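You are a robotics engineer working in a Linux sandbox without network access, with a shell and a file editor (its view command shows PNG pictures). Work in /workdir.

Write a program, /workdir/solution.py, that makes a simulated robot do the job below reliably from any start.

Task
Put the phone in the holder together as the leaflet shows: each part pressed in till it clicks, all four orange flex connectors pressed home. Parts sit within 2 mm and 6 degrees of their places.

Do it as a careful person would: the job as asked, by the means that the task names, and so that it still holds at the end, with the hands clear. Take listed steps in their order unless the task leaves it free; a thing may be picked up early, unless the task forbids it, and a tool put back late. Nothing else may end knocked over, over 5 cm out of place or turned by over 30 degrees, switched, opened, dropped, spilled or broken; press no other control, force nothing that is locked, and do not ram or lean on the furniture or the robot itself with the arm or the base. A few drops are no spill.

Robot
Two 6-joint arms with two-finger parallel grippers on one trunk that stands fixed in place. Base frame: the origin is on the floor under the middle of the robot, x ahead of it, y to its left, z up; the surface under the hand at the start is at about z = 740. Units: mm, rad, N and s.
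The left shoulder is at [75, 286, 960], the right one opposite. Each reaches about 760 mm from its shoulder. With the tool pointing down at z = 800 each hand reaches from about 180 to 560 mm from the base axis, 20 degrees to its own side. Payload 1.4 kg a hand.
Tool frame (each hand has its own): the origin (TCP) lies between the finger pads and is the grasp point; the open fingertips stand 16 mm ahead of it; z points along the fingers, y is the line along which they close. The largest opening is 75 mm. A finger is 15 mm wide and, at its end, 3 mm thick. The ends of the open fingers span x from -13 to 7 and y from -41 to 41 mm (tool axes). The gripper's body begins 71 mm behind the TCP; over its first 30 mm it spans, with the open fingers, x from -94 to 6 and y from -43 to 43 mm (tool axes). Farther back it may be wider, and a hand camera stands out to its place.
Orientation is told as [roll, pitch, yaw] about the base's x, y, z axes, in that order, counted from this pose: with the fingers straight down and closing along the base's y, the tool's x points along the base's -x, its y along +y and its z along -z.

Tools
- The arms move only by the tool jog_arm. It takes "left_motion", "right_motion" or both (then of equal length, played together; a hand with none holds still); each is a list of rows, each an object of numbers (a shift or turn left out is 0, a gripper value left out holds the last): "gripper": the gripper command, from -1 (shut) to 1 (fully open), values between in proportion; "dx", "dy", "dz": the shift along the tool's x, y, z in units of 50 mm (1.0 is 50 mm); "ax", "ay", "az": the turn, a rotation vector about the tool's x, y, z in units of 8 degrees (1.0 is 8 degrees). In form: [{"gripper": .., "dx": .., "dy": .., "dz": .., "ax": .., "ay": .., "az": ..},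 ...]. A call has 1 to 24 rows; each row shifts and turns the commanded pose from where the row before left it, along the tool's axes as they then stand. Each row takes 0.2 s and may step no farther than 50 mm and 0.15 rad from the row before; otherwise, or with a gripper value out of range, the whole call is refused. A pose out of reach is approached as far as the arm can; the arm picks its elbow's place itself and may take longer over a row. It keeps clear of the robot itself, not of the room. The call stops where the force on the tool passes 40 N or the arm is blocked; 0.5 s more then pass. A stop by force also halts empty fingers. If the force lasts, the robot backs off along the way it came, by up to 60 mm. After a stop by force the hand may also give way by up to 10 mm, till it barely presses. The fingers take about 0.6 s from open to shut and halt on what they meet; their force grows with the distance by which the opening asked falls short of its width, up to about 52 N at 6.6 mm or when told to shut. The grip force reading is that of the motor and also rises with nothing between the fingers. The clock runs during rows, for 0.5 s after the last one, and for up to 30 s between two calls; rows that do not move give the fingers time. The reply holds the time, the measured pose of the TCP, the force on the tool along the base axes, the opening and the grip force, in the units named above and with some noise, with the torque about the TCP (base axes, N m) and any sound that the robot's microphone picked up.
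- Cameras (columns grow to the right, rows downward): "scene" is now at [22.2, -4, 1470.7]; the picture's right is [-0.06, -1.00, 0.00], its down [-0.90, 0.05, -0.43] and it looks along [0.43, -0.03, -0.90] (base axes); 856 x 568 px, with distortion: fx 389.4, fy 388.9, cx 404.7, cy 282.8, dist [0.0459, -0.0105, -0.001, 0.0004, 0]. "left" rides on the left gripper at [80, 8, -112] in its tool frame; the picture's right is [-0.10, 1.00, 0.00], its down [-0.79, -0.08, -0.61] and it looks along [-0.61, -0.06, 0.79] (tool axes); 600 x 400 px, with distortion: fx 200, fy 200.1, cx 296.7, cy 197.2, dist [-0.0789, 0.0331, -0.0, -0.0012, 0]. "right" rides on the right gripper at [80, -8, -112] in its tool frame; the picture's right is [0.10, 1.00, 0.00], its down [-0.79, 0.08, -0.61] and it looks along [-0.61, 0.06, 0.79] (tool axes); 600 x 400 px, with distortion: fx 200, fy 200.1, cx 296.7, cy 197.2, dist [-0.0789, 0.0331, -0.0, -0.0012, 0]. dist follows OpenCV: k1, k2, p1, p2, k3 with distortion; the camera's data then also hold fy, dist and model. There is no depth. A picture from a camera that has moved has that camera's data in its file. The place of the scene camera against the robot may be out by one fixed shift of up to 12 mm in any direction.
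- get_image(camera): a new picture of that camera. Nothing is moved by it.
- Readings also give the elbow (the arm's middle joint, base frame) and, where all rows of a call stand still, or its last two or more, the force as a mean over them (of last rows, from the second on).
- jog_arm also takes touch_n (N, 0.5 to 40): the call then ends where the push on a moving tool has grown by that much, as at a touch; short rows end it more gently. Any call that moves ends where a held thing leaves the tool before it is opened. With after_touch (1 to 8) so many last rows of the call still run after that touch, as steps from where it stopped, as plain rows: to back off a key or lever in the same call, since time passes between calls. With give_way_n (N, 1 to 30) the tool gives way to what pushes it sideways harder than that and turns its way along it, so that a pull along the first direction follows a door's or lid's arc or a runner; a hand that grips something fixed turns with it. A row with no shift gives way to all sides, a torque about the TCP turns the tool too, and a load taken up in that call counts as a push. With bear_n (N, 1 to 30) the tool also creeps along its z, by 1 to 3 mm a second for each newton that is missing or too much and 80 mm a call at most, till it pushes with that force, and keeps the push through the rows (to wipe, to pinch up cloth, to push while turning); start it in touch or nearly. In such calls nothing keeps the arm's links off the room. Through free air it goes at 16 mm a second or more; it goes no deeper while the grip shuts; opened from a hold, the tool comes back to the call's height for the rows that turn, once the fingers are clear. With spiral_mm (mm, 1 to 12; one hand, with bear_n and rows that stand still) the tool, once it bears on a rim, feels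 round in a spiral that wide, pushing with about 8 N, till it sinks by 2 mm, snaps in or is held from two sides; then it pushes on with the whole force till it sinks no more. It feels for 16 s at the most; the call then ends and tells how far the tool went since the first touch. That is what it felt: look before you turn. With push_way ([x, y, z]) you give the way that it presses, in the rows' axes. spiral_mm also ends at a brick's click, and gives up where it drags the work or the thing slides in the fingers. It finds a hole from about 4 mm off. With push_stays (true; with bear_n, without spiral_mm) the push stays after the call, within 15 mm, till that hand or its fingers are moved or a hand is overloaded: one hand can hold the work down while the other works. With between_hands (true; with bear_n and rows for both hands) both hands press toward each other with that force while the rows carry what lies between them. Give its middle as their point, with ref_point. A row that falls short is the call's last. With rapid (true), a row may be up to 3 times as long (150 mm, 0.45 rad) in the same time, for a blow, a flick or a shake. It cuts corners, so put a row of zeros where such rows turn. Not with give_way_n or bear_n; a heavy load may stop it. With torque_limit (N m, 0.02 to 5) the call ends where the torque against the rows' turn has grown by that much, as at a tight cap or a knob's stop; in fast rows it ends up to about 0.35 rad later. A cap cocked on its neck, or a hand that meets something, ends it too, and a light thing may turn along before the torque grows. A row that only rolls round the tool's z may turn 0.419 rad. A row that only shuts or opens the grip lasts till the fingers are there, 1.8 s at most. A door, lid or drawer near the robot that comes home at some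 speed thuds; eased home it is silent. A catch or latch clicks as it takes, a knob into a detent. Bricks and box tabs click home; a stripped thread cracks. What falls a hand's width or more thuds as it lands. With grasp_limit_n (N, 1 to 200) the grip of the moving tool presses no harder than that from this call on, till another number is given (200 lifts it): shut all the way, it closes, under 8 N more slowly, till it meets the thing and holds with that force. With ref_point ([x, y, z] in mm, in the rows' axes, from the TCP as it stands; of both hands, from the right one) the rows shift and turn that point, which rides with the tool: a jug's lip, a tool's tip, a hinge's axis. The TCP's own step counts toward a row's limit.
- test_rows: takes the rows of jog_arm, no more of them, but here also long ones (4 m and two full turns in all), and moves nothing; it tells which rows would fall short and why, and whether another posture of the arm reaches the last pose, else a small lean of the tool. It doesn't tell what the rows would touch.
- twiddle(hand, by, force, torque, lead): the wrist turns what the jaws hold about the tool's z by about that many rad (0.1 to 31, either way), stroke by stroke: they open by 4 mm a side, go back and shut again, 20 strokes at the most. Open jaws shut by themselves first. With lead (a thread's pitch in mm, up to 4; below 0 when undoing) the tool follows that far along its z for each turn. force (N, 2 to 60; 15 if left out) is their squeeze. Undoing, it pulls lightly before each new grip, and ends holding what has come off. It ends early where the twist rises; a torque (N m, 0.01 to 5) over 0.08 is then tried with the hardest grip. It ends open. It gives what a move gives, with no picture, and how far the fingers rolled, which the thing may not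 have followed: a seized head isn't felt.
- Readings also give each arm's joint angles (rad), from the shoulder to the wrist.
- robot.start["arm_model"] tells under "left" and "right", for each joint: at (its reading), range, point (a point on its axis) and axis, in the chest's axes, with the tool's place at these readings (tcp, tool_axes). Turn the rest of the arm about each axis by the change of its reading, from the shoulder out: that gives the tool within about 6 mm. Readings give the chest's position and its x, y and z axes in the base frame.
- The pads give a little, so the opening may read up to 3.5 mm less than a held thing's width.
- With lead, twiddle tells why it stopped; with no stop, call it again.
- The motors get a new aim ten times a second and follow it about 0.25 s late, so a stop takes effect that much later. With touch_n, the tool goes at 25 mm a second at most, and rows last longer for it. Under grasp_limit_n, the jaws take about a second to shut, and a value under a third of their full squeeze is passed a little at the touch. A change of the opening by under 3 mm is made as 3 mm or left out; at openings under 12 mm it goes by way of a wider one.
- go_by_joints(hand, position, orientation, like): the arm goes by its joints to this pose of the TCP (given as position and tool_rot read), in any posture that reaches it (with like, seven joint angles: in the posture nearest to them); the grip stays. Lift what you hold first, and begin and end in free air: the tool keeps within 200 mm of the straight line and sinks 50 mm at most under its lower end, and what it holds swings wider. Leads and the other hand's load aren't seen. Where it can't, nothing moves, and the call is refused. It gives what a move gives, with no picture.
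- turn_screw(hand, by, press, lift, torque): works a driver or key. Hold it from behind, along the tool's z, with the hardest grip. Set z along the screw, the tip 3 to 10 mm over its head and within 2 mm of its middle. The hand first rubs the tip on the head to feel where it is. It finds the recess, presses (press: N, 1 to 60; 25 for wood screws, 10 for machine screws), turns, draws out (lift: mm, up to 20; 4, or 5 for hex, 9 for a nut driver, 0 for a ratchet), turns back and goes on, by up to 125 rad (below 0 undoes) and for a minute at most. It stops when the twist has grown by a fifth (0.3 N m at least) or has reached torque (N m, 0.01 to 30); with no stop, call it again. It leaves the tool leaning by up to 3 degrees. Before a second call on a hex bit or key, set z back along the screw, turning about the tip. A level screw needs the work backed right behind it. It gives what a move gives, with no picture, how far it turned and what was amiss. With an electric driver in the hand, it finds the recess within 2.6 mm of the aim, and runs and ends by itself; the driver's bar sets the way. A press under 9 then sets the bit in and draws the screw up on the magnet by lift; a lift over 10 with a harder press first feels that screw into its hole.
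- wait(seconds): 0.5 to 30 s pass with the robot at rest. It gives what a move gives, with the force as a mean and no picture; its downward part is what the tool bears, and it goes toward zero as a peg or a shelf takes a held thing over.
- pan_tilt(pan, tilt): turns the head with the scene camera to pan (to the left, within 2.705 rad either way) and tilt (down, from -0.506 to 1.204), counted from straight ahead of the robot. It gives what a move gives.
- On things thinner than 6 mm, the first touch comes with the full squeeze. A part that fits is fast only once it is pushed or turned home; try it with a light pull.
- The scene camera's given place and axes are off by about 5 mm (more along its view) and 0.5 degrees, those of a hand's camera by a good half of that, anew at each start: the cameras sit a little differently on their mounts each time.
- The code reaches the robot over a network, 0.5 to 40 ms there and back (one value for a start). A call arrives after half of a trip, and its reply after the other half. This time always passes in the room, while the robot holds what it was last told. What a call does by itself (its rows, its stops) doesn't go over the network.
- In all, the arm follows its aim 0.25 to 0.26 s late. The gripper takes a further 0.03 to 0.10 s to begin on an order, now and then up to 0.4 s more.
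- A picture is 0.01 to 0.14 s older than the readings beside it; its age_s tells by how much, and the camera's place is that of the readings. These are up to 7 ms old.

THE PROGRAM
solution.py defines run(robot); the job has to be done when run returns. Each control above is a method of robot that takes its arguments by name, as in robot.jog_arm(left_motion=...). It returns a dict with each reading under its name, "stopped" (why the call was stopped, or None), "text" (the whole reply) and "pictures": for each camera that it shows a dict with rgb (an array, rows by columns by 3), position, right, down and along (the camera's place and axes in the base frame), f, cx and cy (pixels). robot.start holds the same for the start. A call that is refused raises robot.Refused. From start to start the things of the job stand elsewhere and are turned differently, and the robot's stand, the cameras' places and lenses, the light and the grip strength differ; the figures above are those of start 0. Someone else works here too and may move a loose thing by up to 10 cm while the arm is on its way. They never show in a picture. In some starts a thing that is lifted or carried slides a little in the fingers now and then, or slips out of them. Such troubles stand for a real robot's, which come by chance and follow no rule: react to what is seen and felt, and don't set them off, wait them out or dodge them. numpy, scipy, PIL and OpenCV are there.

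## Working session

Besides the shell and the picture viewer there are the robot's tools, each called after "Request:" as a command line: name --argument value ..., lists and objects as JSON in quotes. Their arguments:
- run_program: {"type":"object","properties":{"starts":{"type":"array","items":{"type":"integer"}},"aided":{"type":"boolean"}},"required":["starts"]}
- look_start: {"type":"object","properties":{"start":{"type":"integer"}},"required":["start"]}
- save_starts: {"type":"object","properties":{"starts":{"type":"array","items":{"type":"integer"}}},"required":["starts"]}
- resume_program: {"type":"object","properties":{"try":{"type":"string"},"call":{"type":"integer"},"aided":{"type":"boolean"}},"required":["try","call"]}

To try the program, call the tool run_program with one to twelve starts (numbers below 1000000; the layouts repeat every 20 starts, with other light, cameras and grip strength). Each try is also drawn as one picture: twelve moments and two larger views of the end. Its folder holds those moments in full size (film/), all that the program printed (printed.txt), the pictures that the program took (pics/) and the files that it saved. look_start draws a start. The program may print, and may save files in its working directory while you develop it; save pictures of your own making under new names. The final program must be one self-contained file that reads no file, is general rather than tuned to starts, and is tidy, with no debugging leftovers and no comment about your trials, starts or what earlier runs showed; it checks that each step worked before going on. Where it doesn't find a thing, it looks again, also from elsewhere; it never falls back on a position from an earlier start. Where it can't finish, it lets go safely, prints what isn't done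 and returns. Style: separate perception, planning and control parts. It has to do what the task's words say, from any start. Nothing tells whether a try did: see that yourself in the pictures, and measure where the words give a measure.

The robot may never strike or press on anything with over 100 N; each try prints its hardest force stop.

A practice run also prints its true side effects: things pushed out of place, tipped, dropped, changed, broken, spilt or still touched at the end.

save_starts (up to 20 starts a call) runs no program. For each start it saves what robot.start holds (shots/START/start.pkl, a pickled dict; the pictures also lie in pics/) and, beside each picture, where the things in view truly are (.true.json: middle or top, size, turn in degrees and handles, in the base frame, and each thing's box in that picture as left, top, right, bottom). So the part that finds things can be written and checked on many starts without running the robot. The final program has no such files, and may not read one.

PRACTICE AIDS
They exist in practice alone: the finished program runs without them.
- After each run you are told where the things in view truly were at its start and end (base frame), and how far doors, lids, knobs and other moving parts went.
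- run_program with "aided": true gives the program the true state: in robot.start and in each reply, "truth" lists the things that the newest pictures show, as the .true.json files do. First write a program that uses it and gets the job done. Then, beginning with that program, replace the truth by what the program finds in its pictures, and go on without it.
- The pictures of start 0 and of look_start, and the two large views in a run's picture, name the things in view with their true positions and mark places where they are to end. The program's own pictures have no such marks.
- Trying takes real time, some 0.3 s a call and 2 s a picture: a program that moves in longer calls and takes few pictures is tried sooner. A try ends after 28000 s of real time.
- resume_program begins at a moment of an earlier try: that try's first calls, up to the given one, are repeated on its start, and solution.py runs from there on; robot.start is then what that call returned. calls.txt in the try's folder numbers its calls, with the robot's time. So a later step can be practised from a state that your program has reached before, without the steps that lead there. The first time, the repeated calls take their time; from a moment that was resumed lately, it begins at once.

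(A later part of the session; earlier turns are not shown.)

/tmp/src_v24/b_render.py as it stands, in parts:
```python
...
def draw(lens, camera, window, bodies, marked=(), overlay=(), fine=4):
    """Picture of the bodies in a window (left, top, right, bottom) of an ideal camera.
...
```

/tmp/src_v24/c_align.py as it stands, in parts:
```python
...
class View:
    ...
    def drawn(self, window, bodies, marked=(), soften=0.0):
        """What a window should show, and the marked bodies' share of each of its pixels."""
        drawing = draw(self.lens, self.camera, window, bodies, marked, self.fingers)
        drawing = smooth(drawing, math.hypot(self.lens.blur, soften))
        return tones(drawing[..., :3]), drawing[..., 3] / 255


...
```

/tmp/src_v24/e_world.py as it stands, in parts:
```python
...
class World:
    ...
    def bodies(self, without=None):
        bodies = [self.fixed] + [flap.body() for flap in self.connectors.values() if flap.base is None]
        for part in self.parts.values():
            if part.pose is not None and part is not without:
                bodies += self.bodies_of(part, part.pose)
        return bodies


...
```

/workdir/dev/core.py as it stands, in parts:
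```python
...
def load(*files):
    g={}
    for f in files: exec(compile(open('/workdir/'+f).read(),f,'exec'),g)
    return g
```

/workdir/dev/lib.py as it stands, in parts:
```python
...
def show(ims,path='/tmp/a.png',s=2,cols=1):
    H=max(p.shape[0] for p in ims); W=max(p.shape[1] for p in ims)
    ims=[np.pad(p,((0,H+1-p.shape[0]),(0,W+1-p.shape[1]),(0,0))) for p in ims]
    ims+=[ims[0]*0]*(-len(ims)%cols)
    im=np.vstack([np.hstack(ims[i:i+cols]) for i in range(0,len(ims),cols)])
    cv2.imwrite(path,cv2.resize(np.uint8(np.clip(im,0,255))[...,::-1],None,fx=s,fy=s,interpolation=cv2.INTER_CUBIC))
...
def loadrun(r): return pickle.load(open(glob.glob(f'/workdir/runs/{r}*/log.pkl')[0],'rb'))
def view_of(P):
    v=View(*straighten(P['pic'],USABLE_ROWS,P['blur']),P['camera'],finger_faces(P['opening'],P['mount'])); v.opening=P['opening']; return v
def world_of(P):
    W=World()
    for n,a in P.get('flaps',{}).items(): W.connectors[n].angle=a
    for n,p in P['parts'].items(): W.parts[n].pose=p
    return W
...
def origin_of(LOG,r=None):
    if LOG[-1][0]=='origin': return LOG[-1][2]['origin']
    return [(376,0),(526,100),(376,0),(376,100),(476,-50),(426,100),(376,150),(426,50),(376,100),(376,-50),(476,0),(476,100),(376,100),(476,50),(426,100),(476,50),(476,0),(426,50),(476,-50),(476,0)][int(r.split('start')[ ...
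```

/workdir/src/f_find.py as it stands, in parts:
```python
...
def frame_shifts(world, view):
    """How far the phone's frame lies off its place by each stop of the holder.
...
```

```bash
cd /workdir; awk '$1>=400 && $1<=900' runs/041_start417/notes.txt | cut -c1-170 | head -70; cat dev/lib.py; ls runs/041_start417 runs/041_start417/pics | head -30
```

```text
420 c230 p40 press copper s False [1.7 -2.2 26.3] [2.4 57.7 23.4] [-1.3 1.6 -6.2] l 0.01 n 10
423 c233 p41 put copper s [0.8 0.5 0.1] [0.1 0 0.1] 0.98 T[0.7 0.2 -0.1] y-0 t180/0 1
440 c245 p42 press copper s False [-0.2 0.1 25.8] [2 57.7 23.3] [-0.4 1.7 -5.8] l 0.01 n 8
443 c248 p43 put copper s [0.1 0 0.1] [-0.5 -0.1 1] 0.97 T[0.7 0.2 -0.1] y-0 t180/0 1
447 c250 p44 hover copper s [-0.1 57.8 19.3] [0 0.2 0 -0.4] 0.97 T[1.1 0.2 -1.3] y-1 t180/0
455 c255 p44 grip l [1.1 0 0] 19.6 18.0 lean -0.2 yaw 0.8 n 5
456 c256 p44 >> stopped in row 4 (left hand): the held thing left the tool; the commanded pose is now the measured one
456 c256 p44 TROUBLE the left arm stopped: stopped in row 4 (left hand): the held thing left the tool; the commanded pose is now the measured one
469 c264 p47 search copper shield ['coppe'] [0.1 58 19.3] T[0.9 0 -1.3] y1 t180/0
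494 c278 p48 press copper s False [2.3 -1.1 27.5] [1.3 58.2 23.6] [-1.9 4 -7.2] l 0.03 n 9
497 c281 p49 put copper s [-0.3 0.3 -1.2] [-0.6 -0.1 -0.7] 0.98 T[0.7 0.2 -0.1] y-0 t180/0 1
512 c292 p49 press copper s False [-1.4 1.3 28.2] [0.7 58.5 24] [-2.3 2.9 -7.9] l 0.01 n 9
515 c295 p50 put copper s [-0.6 -0.1 -0.7] [-0.5 -0.1 -0.7] 0.98 T[0.7 0.2 -0.1] y-0 t180/0 1
538 c311 p51 press copper s False [-1.9 0.6 28] [1 57 23.6] [-1.2 2.8 -6.8] l 0.01 n 10
541 c314 p52 put copper s [-0.5 -0.1 -0.7] [-0.5 0.2 0.7] 0.97 T[0.7 0.2 -0.1] y-0 t180/0 1
544 c316 p53 hover copper s [-0.3 58.1 19.3] [-0.1 0.1 0 -0.8] 0.97 T[1.3 -0.1 -1.3] y-0 t180/0
549 c319 p53 grip l [-0.5 0 0.5] 17.3 18.0 lean -0.2 yaw 0.2 n 3
551 c321 p54 held [-0.3 0.3 -0.4 0 0.1 -0] T[1.6 0.2 0.3] y-0 t178/0
561 c328 p55 put copper s [0.3 -0.2 0] [0.3 -0.5 1.3] 0.96 T[0.7 -0.8 0.9] y1 t177/0 1
579 c341 p56 press copper s False [1.6 -0.6 24.2] [1.9 56.6 23.5] [0.1 1.6 -5.4] l 0.01 n 8
582 c344 p57 put copper s [0.3 -0.5 1.3] [0.6 -0.3 0.3] 0.97 T[1.7 -0.8 0.9] y2 t177/0 1
605 c358 p58 press copper s False [0 0.1 26.2] [1 56.7 22.6] [-2.4 2.1 -5.7] l 0.02 n 8
608 c361 p59 put copper s [0.6 -0.3 0.3] [1.1 0.1 0.5] 0.93 T[1.7 -0.8 0.9] y2 t177/0 1
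626 c374 p59 press copper s False [-2.1 1 27.2] [1.7 56.6 24] [-3.3 1.8 -7.6] l 0.01 n 10
629 c377 p60 put copper s [1.1 0.1 0.5] [1.1 0.2 0.8] 0.94 T[1.7 -0.8 0.9] y2 t177/0 1
652 c395 p62 put copper s [0 0 0.8] [-0.3 0 0.1] 0.98 T[-0.3 -0.8 -0.1] y-0 t180/0 1
652 c395 p62 drag copper shield 18
666 c406 p62 press copper s False [-1.4 0.4 25.1] [1.4 57.2 24] [0 1.4 -6.4] l 0.02 n 9
669 c409 p63 put copper s [-0.3 0 0.1] [-0.3 0.1 -0.1] 0.98 T[-0.3 0.2 -0.1] y-0 t180/0 1
691 c425 p64 press copper s False [-1.4 0.6 25.6] [0.9 57.9 23] [1.1 2.2 -5.6] l 0.02 n 11
694 c428 p65 put copper s [-0.3 0.1 -0.1] [-0.8 -0.2 0.1] 0.96 T[-0.3 0.2 -0.1] y-0 t180/0 1
715 c442 p66 press copper s False [1.1 -1.2 25.6] [0.9 57.9 22.8] [-1.6 3.1 -5.9] l 0.01 n 8
718 c445 p67 put copper s [-0.8 -0.2 0.1] [-0.8 -0.3 -1.1] 0.98 T[-0.3 0.2 -0.1] y-0 t180/0 1
725 c448 p68 hover copper s [-0.7 57.6 19.3] [-0.3 0.1 0 0.9] 0.96 T[0.7 0.4 -1.3] y-0 t180/0
734 c452 p68 TROUBLE the fingers missed the copper shield
750 c462 p71 search copper shield ['coppe'] [0 57.4 19.3] T[1 -0.4 -1.3] y-0 t180/0
770 c473 p71 press copper s False [1.3 -1 25.6] [1.1 56.9 22.8] [-0.5 2.5 -5.2] l 0.01 n 8
774 c476 p72 put copper s [-0.4 -0.4 -0.1] [-0.7 -0.4 -0.2] 0.97 T[0.7 -0.8 -0.1] y-0 t180/0 1
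794 c490 p73 press copper s False [-1 0.3 27.5] [1.5 56.8 23.6] [-1.6 1.5 -6.1] l 0.02 n 9
797 c493 p74 put copper s [-0.7 -0.4 -0.2] [-0.4 0 -0.6] 0.98 T[0.7 -0.8 -0.1] y-0 t180/0 1
818 c506 p75 press copper s False [0.4 -0.4 26.9] [0.6 58.7 23.4] [-0.8 3.6 -6.5] l 0.02 n 8
821 c509 p76 put copper s [-0.4 0 -0.6] [-0.7 -0.3 -0.7] 0.98 T[0.7 0.2 -0.1] y-0 t180/0 1
827 c512 p77 hover copper s [-0.6 57.6 19.3] [-0.3 0.1 0 0.7] 0.96 T[1.6 0.4 -1.3] y-0 t180/0
831 c515 p77 grip l [-0.1 0 1] 17.1 18.0 lean -0.4 yaw 0.0 n 3
833 c517 p78 held [0 0.2 -0.2 0.1 -0.1 -0] T[0.9 0.2 0.5] y-0 t179/0
842 c523 p79 put copper s [-0.4 -0.3 0] [-0.9 -0.6 0.3] 0.97 T[0.7 -0.8 -0.1] y-0 t180/0 1
863 c538 p80 press copper s False [0.7 -1.3 28.9] [-0.2 55.5 22.9] [-3.7 3.5 -7.8] l 0.02 n 10
866 c541 p81 put copper s [-0.9 -0.6 0.3] [0.5 0.1 -1] 0.93 T[0.7 -0.8 -0.1] y-0 t180/0 1
881 c553 p81 press copper s False [1.2 -1.2 25.9] [1.1 57.2 23.9] [-2.1 1.9 -7.4] l 0.02 n 10
884 c556 p82 put copper s [0.5 0.1 -1] [0.5 0.4 -2] 0.93 T[0.7 -0.8 -0.1] y-0 t180/0 1
import sys,pickle,time,glob,json,os
sys.path.insert(0,'/workdir/dev')
SRC=['a_head','a_model','a_place','b_render','c_align','d_arm']
for _f in SRC+sorted(os.path.basename(p)[:-3] for p in glob.glob('/workdir/src/[e-z]_*.py')):
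    exec(compile(open(f'/workdir/src/{_f}.py').read(),f'/workdir/src/{_f}.py','exec'))
np.set_printoptions(linewidth=200,suppress=True)
def show(ims,path='/tmp/a.png',s=2,cols=1):
    H=max(p.shape[0] for p in ims); W=max(p.shape[1] for p in ims)
    ims=[np.pad(p,((0,H+1-p.shape[0]),(0,W+1-p.shape[1]),(0,0))) for p in ims]
    ims+=[ims[0]*0]*(-len(ims)%cols)
    im=np.vstack([np.hstack(ims[i:i+cols]) for i in range(0,len(ims),cols)])
    cv2.imwrite(path,cv2.resize(np.uint8(np.clip(im,0,255))[...,::-1],None,fx=s,fy=s,interpolation=cv2.INTER_CUBIC))
def rnd(x,n=1):
    if isinstance(x,(list,tuple,np.ndarray)): return [rnd(a,n) for a in x]
    return x if isinstance(x,str) else (round(float(x),n) if round(float(x),n)%1 else int(round(float(x))))
def loadrun(r): return pickle.load(open(glob.glob(f'/workdir/runs/{r}*/log.pkl')[0],'rb'))
def view_of(P):
    v=View(*straighten(P['pic'],USABLE_ROWS,P['blur']),P['camera'],finger_faces(P['opening'],P['mount'])); v.opening=P['opening']; return v
def world_of(P):
    W=World()
    for n,a in P.get('flaps',{}).items(): W.connectors[n].angle=a
    for n,p in P['parts'].items(): W.parts[n].pose=p
    return W
def ortho(views,P,half,px,power=8):
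    xs=np.arange(half[0],-half[0],-px); ys=np.arange(half[1],-half[1],-px); X,Y=np.meshgrid(xs,ys,indexing='ij')
    pts=apply(P,np.dstack([X,Y,0*X])); acc=0;Wt=1e-30
    for v in views:
        d=v.camera[:3,3]-P[:3,3]; dist=np.linalg.norm(d)
        if (inverse(v.camera)@P)[2,3]<20: continue
        uv=np.float32(v.pixels(pts)); ok=cv2.remap(v.clear_of_fingers(1),uv[...,0],uv[...,1],cv2.INTER_LINEAR)>0.99
        w=ok*(100/dist*(d[2]/dist)**1.5)**power; acc=acc+w[...,None]*cv2.remap(v.image,uv[...,0],uv[...,1],cv2.INTER_CUBIC); Wt=Wt+w
    return acc/Wt[...,None]
def tick(im,half,px,step=5,gamma=1):
    im=np.uint8(255*(np.clip(im,0,255)/255)**gamma).copy(); h,w=im.shape[:2]
    for k in range(-int(half[0]),int(half[0])+1):
        v=int(round((half[0]-k)/px)); cv2.line(im,(0,v),(10 if k%step==0 else 4,v),(255,0,0) if k==0 else (255,255,0) if k%10==0 else (0,0,0))
    for k in range(-int(half[1]),int(half[1])+1):
        u=int(round((half[1]-k)/px)); cv2.line(im,(u,0),(u,10 if k%step==0 else 4),(255,0,0) if k==0 else (255,255,0) if k%10==0 else (0,0,0))
    return im
def tpose(t,O):
    return flat_pose(t['centre'][0]-O[0],t['centre'][1]-O[1],t['foot_top_z'][0]-740+('cover' in t['name']),math.radians(t['yaw']+90))
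def origin_of(LOG,r=None):
    if LOG[-1][0]=='origin': return LOG[-1][2]['origin']
    return [(376,0),(526,100),(376,0),(376,100),(476,-50),(426,100),(376,150),(426,50),(376,100),(376,-50),(476,0),(476,100),(376,100),(476,50),(426,100),(476,50),(476,0),(426,50),(476,-50),(476,0)][int(r.split('start')[1])%20]
runs/041_start417:
calls.txt
film
film.png
log.pkl
notes.txt
pics
printed.txt
solution.py

runs/041_start417/pics:
000_left.json
000_left.png
000_right.json
000_right.png
000_scene.json
000_scene.png
003_scene.json
003_scene.png
006_right.json
006_right.png
009_right.json
009_right.png
012_right.json
012_right.png
016_right.json
016_right.png
020_right.json
020_right.png
024_left.json
```

```bash
cd /workdir; awk '$1>=300 && $1<=425' runs/041_start417/notes.txt | cut -c1-170; cd dev; cat > v1.py <<'E'
from lib import *
LOG,PICS=loadrun('041_start417')
ims=[]
for k in (37,38,39,40,41,44):
    P=PICS[k]; print(k,P['tag'],P['call']); ims.append(P['pic']['rgb'][100:260,220:380])
show(ims,s=3,cols=3)
E
python v1.py
```

```text
305 c162 p31 put tin shie [-0.3 0.2 0] [0.5 -0.3 -0.4] 0.93 T[0.5 0.1 1.9] y-0 t0/0 1
316 c168 p31 press tin shie True [5.1 -3.9 8.2] [22.3 57.1 23.7] [-0.5 0.4 -3.9] l 0.01 n 2
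327 c173 p32 hover copper s [-13.2 162.9 3] [-0.2 0.1 0 0] 0.99 T[0.2 0.1 0] y1 t0/0
331 c176 p32 grip l [0.1 0 -0.1] 17.3 18.0 lean 0.0 yaw 10.5 n 3
335 c177 p32 >> stopped in row 12 (left hand): the held thing left the tool; the commanded pose is now the measured one
335 c177 p32 TROUBLE the left arm stopped: stopped in row 12 (left hand): the held thing left the tool; the commanded pose is now the measured one
347 c185 p35 search copper shield ['coppe'] [-0.1 61.5 19.2] T[0.1 -0.4 -0.2] y-0 t176/6
359 c188 p36 hover copper s [0.1 61.9 19.3] [0.2 0.4 0 0.5] 0.94 T[0 -0.8 -0.3] y-1 t176/6
363 c191 p36 grip l [-0.1 0 0.1] 19.2 20.0 lean -0.2 yaw -84.5 n 3
365 c193 p37 held [-0.1 0.2 -0.3 0.3 0.2 0.3] T[0.1 -2.2 0.4] y-1 t175/0
378 c201 p38 put copper s [-0.2 0.3 0] [0.7 0.7 -1.9] 0.94 T[0.7 0.2 -0.1] y-0 t180/0 1
393 c212 p38 press copper s False [1.1 -0.9 27.9] [1.6 56.6 23.3] [-3.5 2.7 -7.2] l 0.01 n 8
397 c215 p39 put copper s [0.7 0.7 -1.9] [0.8 0.5 0.1] 0.93 T[0.7 0.2 -0.1] y-0 t180/0 1
420 c230 p40 press copper s False [1.7 -2.2 26.3] [2.4 57.7 23.4] [-1.3 1.6 -6.2] l 0.01 n 10
423 c233 p41 put copper s [0.8 0.5 0.1] [0.1 0 0.1] 0.98 T[0.7 0.2 -0.1] y-0 t180/0 1
37 ['held', 'copper shield'] 193
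38 ['put', 'copper shield'] 201
39 ['put', 'copper shield'] 215
40 ['put', 'copper shield'] 219
41 ['put', 'copper shield'] 233
44 ['hover', 'copper shield'] 250
```

View /tmp/a.png

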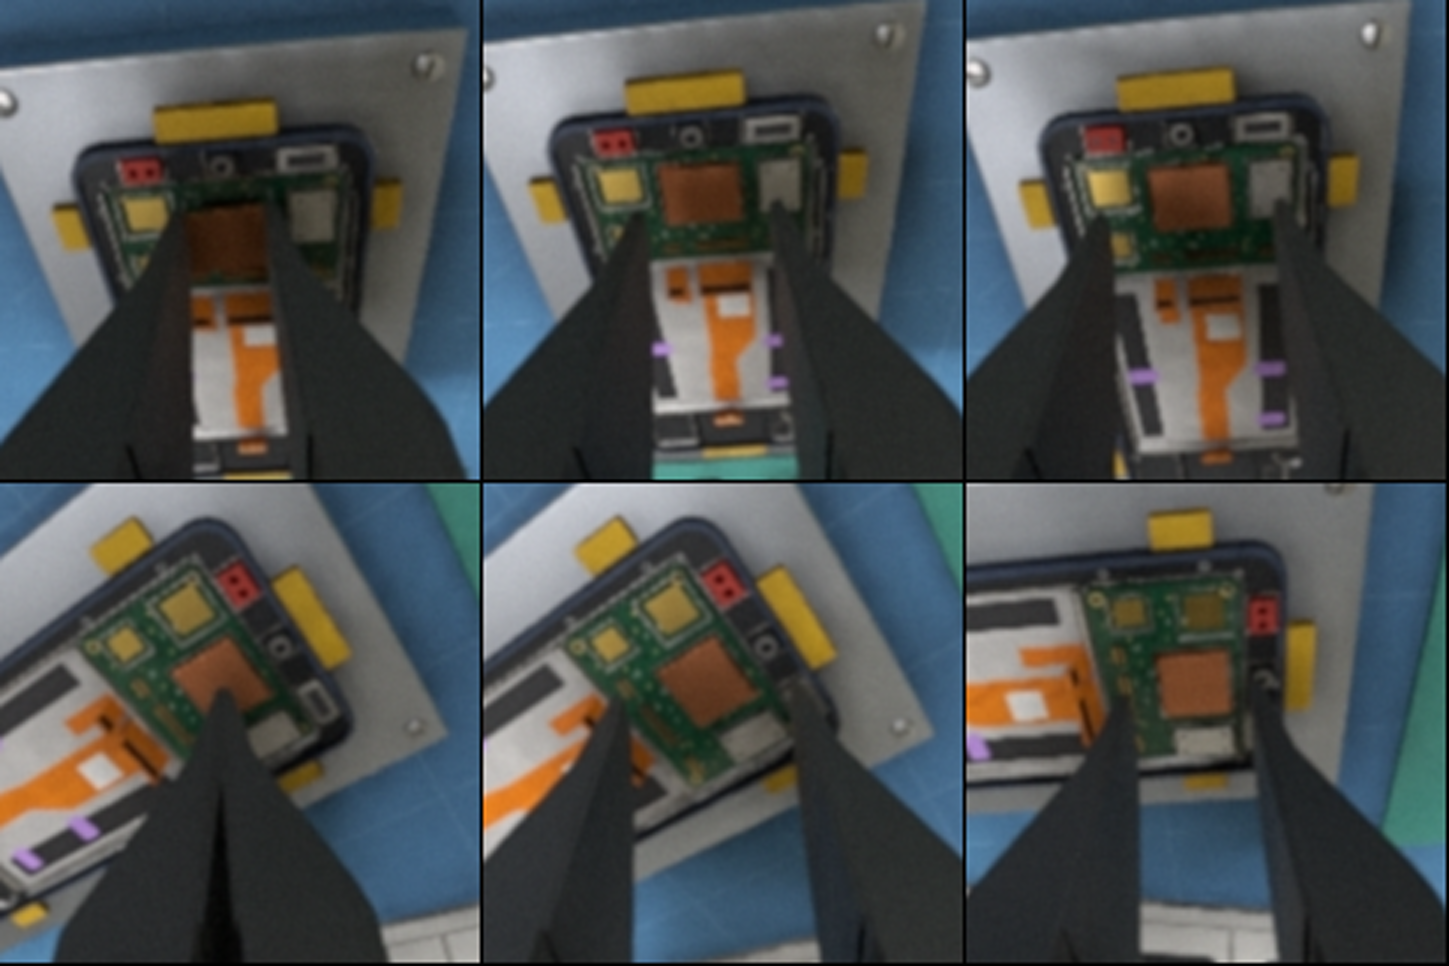

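```bash
cd /workdir/dev; cat > sl1.py <<'E'
from lib import *
for f in sorted(glob.glob('/workdir/runs/*/log.pkl')):
    r=f.split('/')[-2]
    if int(r[:3])<20: continue
    try: LOG,PICS=pickle.load(open(f,'rb'))
    except Exception as e: continue
    O=origin_of(LOG,r)
    for i,(n,kw,out) in enumerate(LOG):
        if 'held thing' in str(out.get('stopped')):
            P=[p for p in PICS if p['call']<=i][-1]; name=P['tag'][1]; side=P['side']
            t=None
            for n2,k2,o2 in LOG[i:i+40]:
                for x in o2.get('truth') or []:
                    if x['name']==name and n2=='get_image': t=x
                if t: break
            pos=np.array(out[side+'_position'])-(*O,740)
            print(r,i,name[:10].ljust(10),out['stopped'][11:17],'of',len(kw[side+'_motion']),'hand',pos.round(),'w',out[side+'_gripper_width'],'->',t and (np.array(t['centre'])-(*O,740),t['tilt']))
E
python sl1.py
```

```text
021_start107 535 camera cov row 4  of 19 hand [ 47. 272.  59.] w 23.1 -> (array([ 48., 271.,  10.]), 0)
032_start239 271 main camer row 16 of 20 hand [-23.  50.  53.] w 0.0 -> (array([-21.,  61.,  22.]), 0)
032_start239 312 port board row 6  of 6 hand [  1. -76.  34.] w 16.3 -> (array([  1., -65.,  20.]), 0)
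033_start301 119 logic boar row 11 of 16 hand [ 2. 50. 58.] w 36.9 -> (array([ 8., 83., 21.]), 11)
033_start301 515 pouch batt row 18 of 24 hand [-58.  16.  59.] w 39.9 -> (array([-79.,  26.,  13.]), 13)
033_start302 442 speaker co row 4  of 19 hand [  47. -284.   57.] w 7.3 -> (array([  46., -283.,   10.]), 2)
033_start303 216 port board row 9  of 18 hand [ -18. -235.   59.] w 0.0 -> (array([ -63., -191.,    7.]), 0)
033_start309 239 port board row 5  of 16 hand [-103. -141.   61.] w 9.4 -> (array([-110., -163.,   12.]), 0)
033_start309 253 port board row 5  of 16 hand [-104. -140.   62.] w 9.4 -> (array([-110., -162.,   12.]), 0)
033_start309 267 port board row 5  of 16 hand [-107. -143.   63.] w 0.5 -> (array([-110., -161.,   12.]), 0)
033_start309 280 port board row 5  of 16 hand [-104. -140.   61.] w 0.0 -> (array([-110., -161.,   12.]), 0)
033_start309 294 port board row 5  of 16 hand [-102. -136.   59.] w 1.7 -> (array([-111., -160.,   12.]), 0)
033_start309 309 port board row 5  of 16 hand [-102. -136.   61.] w 2.4 -> (array([-109., -161.,   12.]), 0)
033_start309 323 port board row 5  of 16 hand [-101. -135.   61.] w 2.8 -> (array([-109., -160.,   12.]), 0)
033_start309 353 port board row 5  of 16 hand [-102. -136.   62.] w 10.3 -> (array([-108., -159.,   12.]), 0)
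033_start309 367 port board row 5  of 16 hand [-100. -136.   59.] w 1.0 -> (array([-108., -158.,   12.]), 0)
033_start310 263 brass shie row 8  of 8 hand [ -1. -53.  42.] w 0.5 -> (array([  1., -66.,  21.]), 0)
034_start334 193 main camer row 5  of 21 hand [-89. 310.  59.] w 0.0 -> (array([-88., 302.,   5.]), 0)
034_start334 422 pouch batt row 15 of 18 hand [ -2. -16.  57.] w 37.7 -> (array([-3., -5., 22.]), 3)
034_start341 522 pouch batt row 13 of 24 hand [-99.  36.  60.] w 28.1 -> (array([-126.,   48.,    2.]), 0)
034_start341 541 pouch batt row 7  of 24 hand [-112.   42.   60.] w 35.3 -> (array([-123.,   48.,    2.]), 0)
035_start344 184 copper shi row 4  of 16 hand [-87. 149.  59.] w 0.0 -> (array([-73., 160.,   9.]), 30)
035_start351 518 pouch batt row 11 of 18 hand [  7. -36.  60.] w 38.0 -> (array([  18., -106.,   16.]), 17)
036_start346 41            row 4  of 4 hand [30. -6. 44.] w 0.0 -> None
037_start346 192            row 1  of 1 hand [-39. -10.  36.] w 0.0 -> None
037_start358 288            row 4  of 4 hand [34. -2. 44.] w 0.0 -> None
037_start358 304            row 4  of 4 hand [-33.  -2.  46.] w 0.0 -> None
038_start346 42            row 4  of 4 hand [31. -8. 46.] w 0.0 -> None
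038_start346 57            row 4  of 4 hand [31. -8. 44.] w 0.0 -> None
038_start346 122            row 4  of 4 hand [-38.  -9.  44.] w 0.0 -> None
038_start346 138            row 1  of 7 hand [29. -7. 44.] w 0.0 -> None
038_start358 69            row 4  of 4 hand [35. -1. 46.] w 0.0 -> None
038_start358 160            row 2  of 6 hand [-33.  -3.  44.] w 0.0 -> None
039_start361 42            row 1  of 4 hand [38. -1. 37.] w 0.0 -> None
039_start361 90            row 4  of 4 hand [33.  1. 47.] w 0.0 -> None
040_start361 41            row 3  of 6 hand [-33.  -3.  46.] w 0.0 -> None
040_start361 134            row 4  of 4 hand [-36.  -2.  44.] w 0.0 -> None
041_start403 537 camera cov row 4  of 19 hand [ 45. 271.  60.] w 31.0 -> (array([ 44., 273.,  10.]), 0)
041_start417 176 copper shi row 12 of 16 hand [-0. 60. 52.] w 0.0 -> (array([ 0., 61., 20.]), 176)
041_start417 255 copper shi row 4  of 8 hand [-5. 60. 45.] w 0.0 -> (array([ 1., 58., 19.]), 180)
```

```bash
cd /workdir; grep -h SHIFTS runs/041_*/notes.txt | cut -c1-140; echo; awk '$1>=90 && $1<=260' runs/041_start414/notes.txt | cut -c1-150; echo; awk '$1>=590 && $1<=680' runs/041_start412/notes.txt | cut -c1-220
```

```text
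930 c519 p74 SHIFTS [0 -1 1 2 -1 -2 2 3] [-0.1 0.9] None
1077 c574 p85 SHIFTS [1 1 2 2 0 0 3 3] [-0.2 0.4] None
154 c77 p19 SHIFTS [4 3 2 2 5 5 1 1] [-0.4 1.5] None
162 c80 p20 SHIFTS [3 3 2 2 5 5 1 1] [-0.3 1] None

94 c43 p13 hover light se [-114.7 274.9 9.9] [0.2 -0.1 0 1.2] 0.90 T[-0.3 0.1 0.6] y0 t0/0
100 c46 p13 grip l [0.5 0 -1] 5.5 6.0 lean 0.0 yaw 4.9 n 3
106 c49 p14 held [1.4 0.4 -0.4 0 1 -0.2] T[-0.9 0.4 -0.1] y0 t1/0
127 c61 p16 put light se [0.3 -0.2 0] [2 -1 1.1] 0.77 T[2 -0.8 1.6] y0 t0/0 2
135 c64 p17 hover light se [-17.3 74.5 18.1] [-0.3 -0.3 0 0.4] 0.78 T[0.3 0.5 0.4] y-2 t0/0
141 c68 p17 grip l [0.1 0 -0.4] 10.4 9.0 lean -0.3 yaw -87.9 n 4
144 c70 p18 held [-0.3 -0.1 -0.2 0 0 -0] T[1 0 1.8] y-0 t3/0
154 c77 p19 SHIFTS [4 3 2 2 5 5 1 1] [-0.4 1.5] None
162 c80 p20 SHIFTS [3 3 2 2 5 5 1 1] [-0.3 1] None
181 c88 p21 NOT THERE light sensor [-0.3 0.4 0] T[0 -0.8 1.6] y0 t0/0
195 c96 p24 search light sensor ['light'] [-18.8 75.5 18.2] T[-0.2 -0.5 0.3] y-2 t0/0
210 c102 p24 press light se True [-6 3 8.9] [-17.8 75.4 24.5] [0.1 1.8 -4.7] l 0.01 n 3
217 c106 p25 hover selfie c [-114.7 155.2 9.9] [0.2 0.3 0 0.8] 0.58 T[-0.3 -0.2 0.5] y-3 t0/0
223 c109 p25 grip l [-0.1 0 -0.6] 5.5 6.0 lean 0.0 yaw 10.7 n 3
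229 c112 p26 held [0.3 0.4 0.1 0.1 0.4 -0] T[-0.6 0.1 2] y-1 t4/0
235 c117 p27 put selfie c [-0.1 0.3 0] [0.4 -0.1 0] 0.49 T[0 -0.8 1.5] y1 t0/0 1
250 c127 p27 press selfie c True [1 -1.1 14.2] [1.5 75.1 23.5] [0 1.4 -5.3] l 0.01 n 5
258 c131 p28 hover earpiece [-10.3 280.8 3] [-0.2 -0.1 0 0.2] 0.80 T[0.3 0.2 0.5] y-1 t0/0

596 c315 p53 put earphone [0.2 0.3 0] [0.2 0.2 -0.7] 0.95 T[0.4 0.2 1.1] y0 t0/0 1
606 c322 p53 press earphone True [2.5 1.7 11.9] [23.2 -71.5 24.1] [1.8 -1.7 -5.5] r 0.00 n 4
616 c326 p54 hover loudspea [-43.9 -165.1 6.6] [-0.1 -0.1 0 -0.4] 0.80 T[-0.1 0 0] y1 t31/37
622 c329 p54 grip r [-0.4 0 -0.9] 22.2 23.0 lean -0.2 yaw -1.6 n 3
629 c331 p54 >> right hand out of reach, approached as far as the arm can: row 8 (row 8: the arm would meet the robot's body; short by 23.0 mm and 0.017 rad)
639 c335 p55 held [0 0 -0.3 0 0.1 -0.1] T[0.9 0.4 0.9] y-1 t29/37
650 c342 p56 put loudspea [0 0 0] [-0.6 -0.6 -0.8] 0.74 T[-1.3 -0.3 1] y-1 t33/37 1
650 c342 p56 TROUBLE the right arm fell short
657 c346 p57 hover loudspea [-44.7 -164.9 6] [-0.2 0.4 -1.1 -0.9] 0.79 T[-0.5 0 1.7] y-2 t33/41
663 c349 p57 grip r [0.3 0 -0.3] 22.2 23.0 lean -0.4 yaw -2.1 n 3
674 c353 p58 held [0.2 -1.2 1.2 -1 -0.8 0.4] T[0.4 -0.7 2.6] y-1 t8/1
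```

```bash
cd /workdir/dev; cat > fr2.py <<'E'
from lib import *
ims=[]
for f in sorted(glob.glob('/workdir/runs/041*/log.pkl')):
    r=f.split('/')[-2]; LOG,PICS=pickle.load(open(f,'rb'))
    P=PICS[-1]; W=world_of(P); v=view_of(P)
    s=frame_shifts(W,v); print(r,s[:,2].round(1),s[:,:2].mean(0).round(1),P['side'],P['camera'][:3,3].round(), P['blur'].round(1))
    if r[-3:] in('400','401'): ims+=[v.image[:,120:480],v.drawn(v.whole,W.bodies())[0][:,120:480]]
print([ (i.shape,i.max()) for i in ims])
E
python fr2.py; cat ../src/c_align.py
```

```text
041_start400 [ 0.5 -0.6  0.5  1.6 -0.9 -1.5  1.9  2.5] [-0.1  0.9] left [-39. -33. 180.] 0.9
041_start401 [ 0.8  0.9  1.8  1.7 -0.1 -0.   2.6  2.6] [-0.2  0.4] left [ -6. -50. 175.] 1.1
041_start403 [-0.2 -1.   0.2  0.9 -1.5 -2.   1.4  1.9] [-0.   1.1] left [-49.   3. 180.] 1.2
041_start404 [-0.1 -2.1 -1.   1.  -1.5 -2.7  0.4  1.6] [-0.1  0.8] right [-37.  29. 171.] 0.9
041_start405 [0.3 0.3 0.4 0.4 0.2 0.3 0.5 0.4] [ 0.  -0.2] left [-47.   4. 173.] 0.8
041_start407 [ 0.2  0.4  1.2  1.1 -0.6 -0.5  2.   1.9] [-0.2  0.7] left [-38. -31. 172.] 0.5
041_start408 [0.8 0.9 0.5 0.4 1.2 1.2 0.1 0.1] [-0.  -0.3] left [-47.   5. 171.] 1.1
041_start412 [0.7 0.5 0.5 0.7 0.6 0.5 0.6 0.7] [-0.2 -0.3] left [-47.   3. 172.] 1.1
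041_start414 [0.8 0.6 0.3 0.5 1.  0.9 0.1 0.2] [-0.6 -0. ] left [-50.   5. 178.] 0.7
041_start415 [ 0.2 -0.4  0.6  1.2 -0.9 -1.3  1.7  2.1] [0.  0.7] left [-34. -32. 177.] 0.8
041_start417 [0.6 0.2 0.3 0.7 0.4 0.2 0.5 0.8] [0.2 0.2] left [-89.  38. 171.] 1.1
041_start418 [ 1.1 -0.9 -0.3  1.8  0.1 -1.2  0.8  2. ] [-0.3  0.9] right [ -4.  47. 175.] 1.1
[((224, 360, 3), np.float32(266.67)), ((224, 360, 3), np.float32(361.61096)), ((224, 360, 3), np.float32(260.17413)), ((224, 360, 3), np.float32(361.5586))]
# ---------------------------------------------------------------------------
# Perception: matching drawings to pictures
# ---------------------------------------------------------------------------

class View:
    """A straightened picture with its camera's pose in the workplace frame."""

    def __init__(self, lens, image, valid, camera, fingers=(), opening=None):
        self.lens, self.image, self.valid, self.camera = lens, image, valid, camera
        self.fingers, self.opening, self.whole = fingers, opening, (0, 0, *lens.size)
        self.even = self.usable = None      # see even_out

    def reduced(self, factor):
        lens = self.lens.reduced(factor)
        rows, columns = lens.size[1] * factor, lens.size[0] * factor
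        image, valid = (cv2.resize(layer[:rows, :columns], lens.size, interpolation=cv2.INTER_AREA)
                        for layer in (self.image, self.valid))
        return View(lens, image, np.float32(valid > 0.99), self.camera, self.fingers)

    def pixels(self, points):
        return self.lens.project(apply(inverse(self.camera), points))

    def on_plane(self, pixels, plane):
        """Where the rays through pixels meet the xy plane of the pose plane."""
        rays = self.lens.rays(pixels) @ self.camera[:3, :3].T
        normal, eye = plane[:3, 2], self.camera[:3, 3]
        slope = rays @ normal
        reach = (plane[:3, 3] - eye) @ normal / np.where(np.abs(slope) < 0.05, -0.05, slope)
        return eye + rays * np.clip(reach, 20.0, 1500.0)[..., None]

    def window(self, points, margin):
        return self.lens.window(apply(inverse(self.camera), points), margin)

    def clear_of_fingers(self, margin):
        """Mask of the valid pixels that lie at least margin pixels off the fingers."""
        clear = np.ones(self.valid.shape, np.uint8)
        for _, points in self.fingers:
            cv2.fillConvexPoly(clear, cv2.convexHull(np.int32(self.lens.project(points) * 16)), 0, cv2.LINE_8, 4)
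        return self.valid * cv2.erode(clear, np.ones((2 * margin + 1,) * 2, np.uint8))

    def over(self, x0, x1, y0, y1):
        """Mask of the pixels that look at this rectangle of the table."""
        width, height = self.lens.size
        spots = self.on_plane(np.dstack(np.meshgrid(np.arange(width), np.arange(height))), pose())
        x, y, z = np.moveaxis(spots, -1, 0)
        return np.float32((x > x0) & (x < x1) & (y > y0) & (y < y1) & (np.abs(z) < 1))

    def seen(self, window, soften=0.0):
        return tones(smooth(crop(self.image, window), soften) if soften else crop(self.image, window))

    def drawn(self, window, bodies, marked=(), soften=0.0):
        """What a window should show, and the marked bodies' share of each of its pixels."""
        drawing = draw(self.lens, self.camera, window, bodies, marked, self.fingers)
        drawing = smooth(drawing, math.hypot(self.lens.blur, soften))
        return tones(drawing[..., :3]), drawing[..., 3] / 255


def camera_pull(view, bodies, usable, soften, span, cell):
    """Normal equations for the twist of the camera that makes the drawing match the picture."""
    drawn = view.drawn(view.whole, bodies, soften=soften)[0]
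    residual, contrast, weight = compare(view.seen(view.whole, soften), drawn, usable, span)
    across = cv2.Scharr(drawn, -1, 1, 0, scale=1 / 32)
    down = cv2.Scharr(drawn, -1, 0, 1, scale=1 / 32)
    channels = np.ones((1, 3), np.float32)
    rows, columns = usable.shape[0] // cell, usable.shape[1] // cell

    def pooled(a, b, factor):
        product = (cv2.transform(a * b, channels) * factor)[:rows * cell, :columns * cell]
        return cv2.resize(product, (columns, rows), interpolation=cv2.INTER_AREA).ravel()

    once = weight * contrast * (cell * cell * PIXEL_TRUST)
    twice = once * contrast
    uu, uv, vv = pooled(across, across, twice), pooled(across, down, twice), pooled(down, down, twice)
    ru, rv = pooled(across, residual, once), pooled(down, residual, once)
    cells = np.flatnonzero(uu + vv > 1e-4)
    pixels = np.c_[cells % columns, cells // columns] * cell + (cell - 1) / 2
    arms = view.on_plane(pixels, pose((0, 0, POST))) - view.camera[:3, 3]
    axes = view.camera[:3, :3]
    local = arms @ axes
    flows = []
    for k in (0, 1):
        shift = (axes[:, k] - np.outer(local[:, k] / local[:, 2], axes[:, 2])) * view.lens.f / local[:, 2:]
        flows.append(np.c_[shift, np.cross(arms, shift)])
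    ju, jv = flows
    mixed = (ju.T * uv[cells]) @ jv
    matrix = (ju.T * uu[cells]) @ ju + mixed + mixed.T + (jv.T * vv[cells]) @ jv
    return matrix, ju.T @ ru[cells] + jv.T @ rv[cells]


def track(view, bodies, doubt, factors):
    """Move the view's camera till the bodies are drawn where the picture shows them.

    doubt is the covariance of the camera's pose beforehand, factors the reductions of the
    picture to work through.  Returns the information matrix that the picture gives.
    """
    start, stiffness = view.camera, np.linalg.inv(doubt)
    for factor in factors:
        small = view.reduced(factor)
        usable = small.clear_of_fingers(2 if factor == 1 else 1) * small.over(*WORKPLACE)
        for _ in range(4 if factor == 1 else 6):
            matrix, force = camera_pull(small, bodies, usable, 0.9 * (factor > 1), 4, max(4 // factor, 1))
            step = np.linalg.solve(matrix + stiffness, force - stiffness @ twist_between(start, small.camera))
            view.camera = small.camera = nudged(small.camera, step)
            if np.linalg.norm(step * LEVER) < 0.12 * factor ** 1.5:
                break
    return matrix


def fit(residuals, start, steps, spread, rounds=5, centre=None):
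    """Gauss-Newton fit of a few numbers to pictures.

    residuals(values) lists, for each picture, (seen, drawn, usable, span).  The values are
    expected within spread of centre.  Returns the values and their covariance.
    """
    values, steps = np.array(start, float), np.asarray(steps, float)
    centre = values.copy() if centre is None else centre
    stiffness = np.diag(np.asarray(spread, float) ** -2.0)
    for _ in range(rounds):
        matrix, force = stiffness.copy(), stiffness @ (centre - values)
        shifted = [[residuals(values + sign * step) for sign in (1, -1)] for step in np.diag(steps)]
        for k, (seen, drawn, usable, span) in enumerate(residuals(values)):
            residual, contrast, weight = compare(seen, drawn, usable, span)
            root = np.sqrt(weight * PIXEL_TRUST)[..., None]
            slopes = np.array([((plus[k][1] - minus[k][1]) * (root * contrast[..., None])).ravel()
                               for plus, minus in shifted]) / (2 * steps[:, None])
            matrix += slopes @ slopes.T
            force += slopes @ (residual * root).ravel()
        change = np.linalg.solve(matrix, force)
        values += change / max(1.0, np.abs(change / steps).max() / 5)
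        if np.abs(change / steps).max() < 0.1:
            break
    return values, np.linalg.inv(matrix)
```

```bash
cd /workdir/dev; cat > fr2.py <<'E'
from lib import *
ims=[]
for f in sorted(glob.glob('/workdir/runs/041*/log.pkl')):
    r=f.split('/')[-2]; LOG,PICS=pickle.load(open(f,'rb'))
    P=PICS[-1]; W=world_of(P); v=view_of(P)
    offs=[(W.parts[n].pose-W.parts[n].seat)[:2,3].round(1) for n in ('pouch battery','speaker cover','camera cover') if W.parts[n].pose is not None]
    for p in W.parts.values():
        if p.pose is not None: p.pose=p.seat
    s=frame_shifts(W,v); print(r,s[:,2].round(1),offs)
    if r[-3:] in('400','401'): ims+=[v.image[40:,150:450],draw(v.lens,v.camera,v.whole,W.bodies(),overlay=v.fingers)[40:,150:450,:3]]
show(ims,s=2,cols=2)
E
python fr2.py
```

```text
041_start400 [ 1.  -0.3 -0.1  1.2  0.5 -0.3  0.3  1.1] [array([ 0.4, -1. ]), array([ 0.7, -0.1]), array([-0.2,  0. ])]
041_start401 [ 0.5  1.1  2.2  1.6 -0.5 -0.1  3.2  2.8] [array([ 0.1, -0.9]), array([0.3, 0.1]), array([0.1, 0.1])]
041_start403 [ 0.2  0.4  0.7  0.5 -0.   0.1  0.9  0.8] [array([ 0.2, -1.2]), array([ 0.6, -0.3]), array([-0.5, -0.1])]
041_start404 [ 0.3 -0.   0.3  0.7 -0.1 -0.3  0.7  0.9] [array([ 0.1, -1.3]), array([ 0.2, -0.4]), array([-0.2, -0. ])]
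041_start405 [ 0.3  0.1  0.4  0.6 -0.  -0.1  0.7  0.8] [array([0.1, 0.5]), array([0.6, 0.5]), array([-0.2,  0.3])]
041_start407 [ 0.3 -0.1  0.3  0.6 -0.1 -0.3  0.7  0.9] [array([ 0.2, -0.9]), array([0.7, 0.2]), array([-0.6, -0.1])]
041_start408 [0.5 0.4 0.6 0.7 0.2 0.2 0.9 0.9] [array([0.1, 0.5]), array([0.8, 0.4]), array([-0.5,  0.1])]
041_start412 [0.6 0.3 0.5 0.8 0.4 0.2 0.7 0.9] [array([0.1, 0.3]), array([0.8, 0.5]), array([-0.7,  0.1])]
041_start414 [ 0.2  0.4  0.8  0.6 -0.1  0.1  1.1  0.9] [array([0.3, 0.5]), array([0.4, 0.1]), array([-0.1,  0.1])]
041_start415 [ 0.8 -0.2  0.1  1.1  0.3 -0.2  0.6  1.1] [array([-0.1, -0.7]), array([-0. , -0.1]), array([-0.1, -0.4])]
041_start417 [ 0.5  0.1  0.4  0.7  0.2 -0.   0.7  0.9] [array([ 51.9, 223.4])]
041_start418 [ 1.1 -0.3  0.5  1.8  0.1 -0.7  1.5  2.2] [array([ 0.2, -1. ]), array([ 0.5, -0.4]), array([ 0.2, -0.3])]
```

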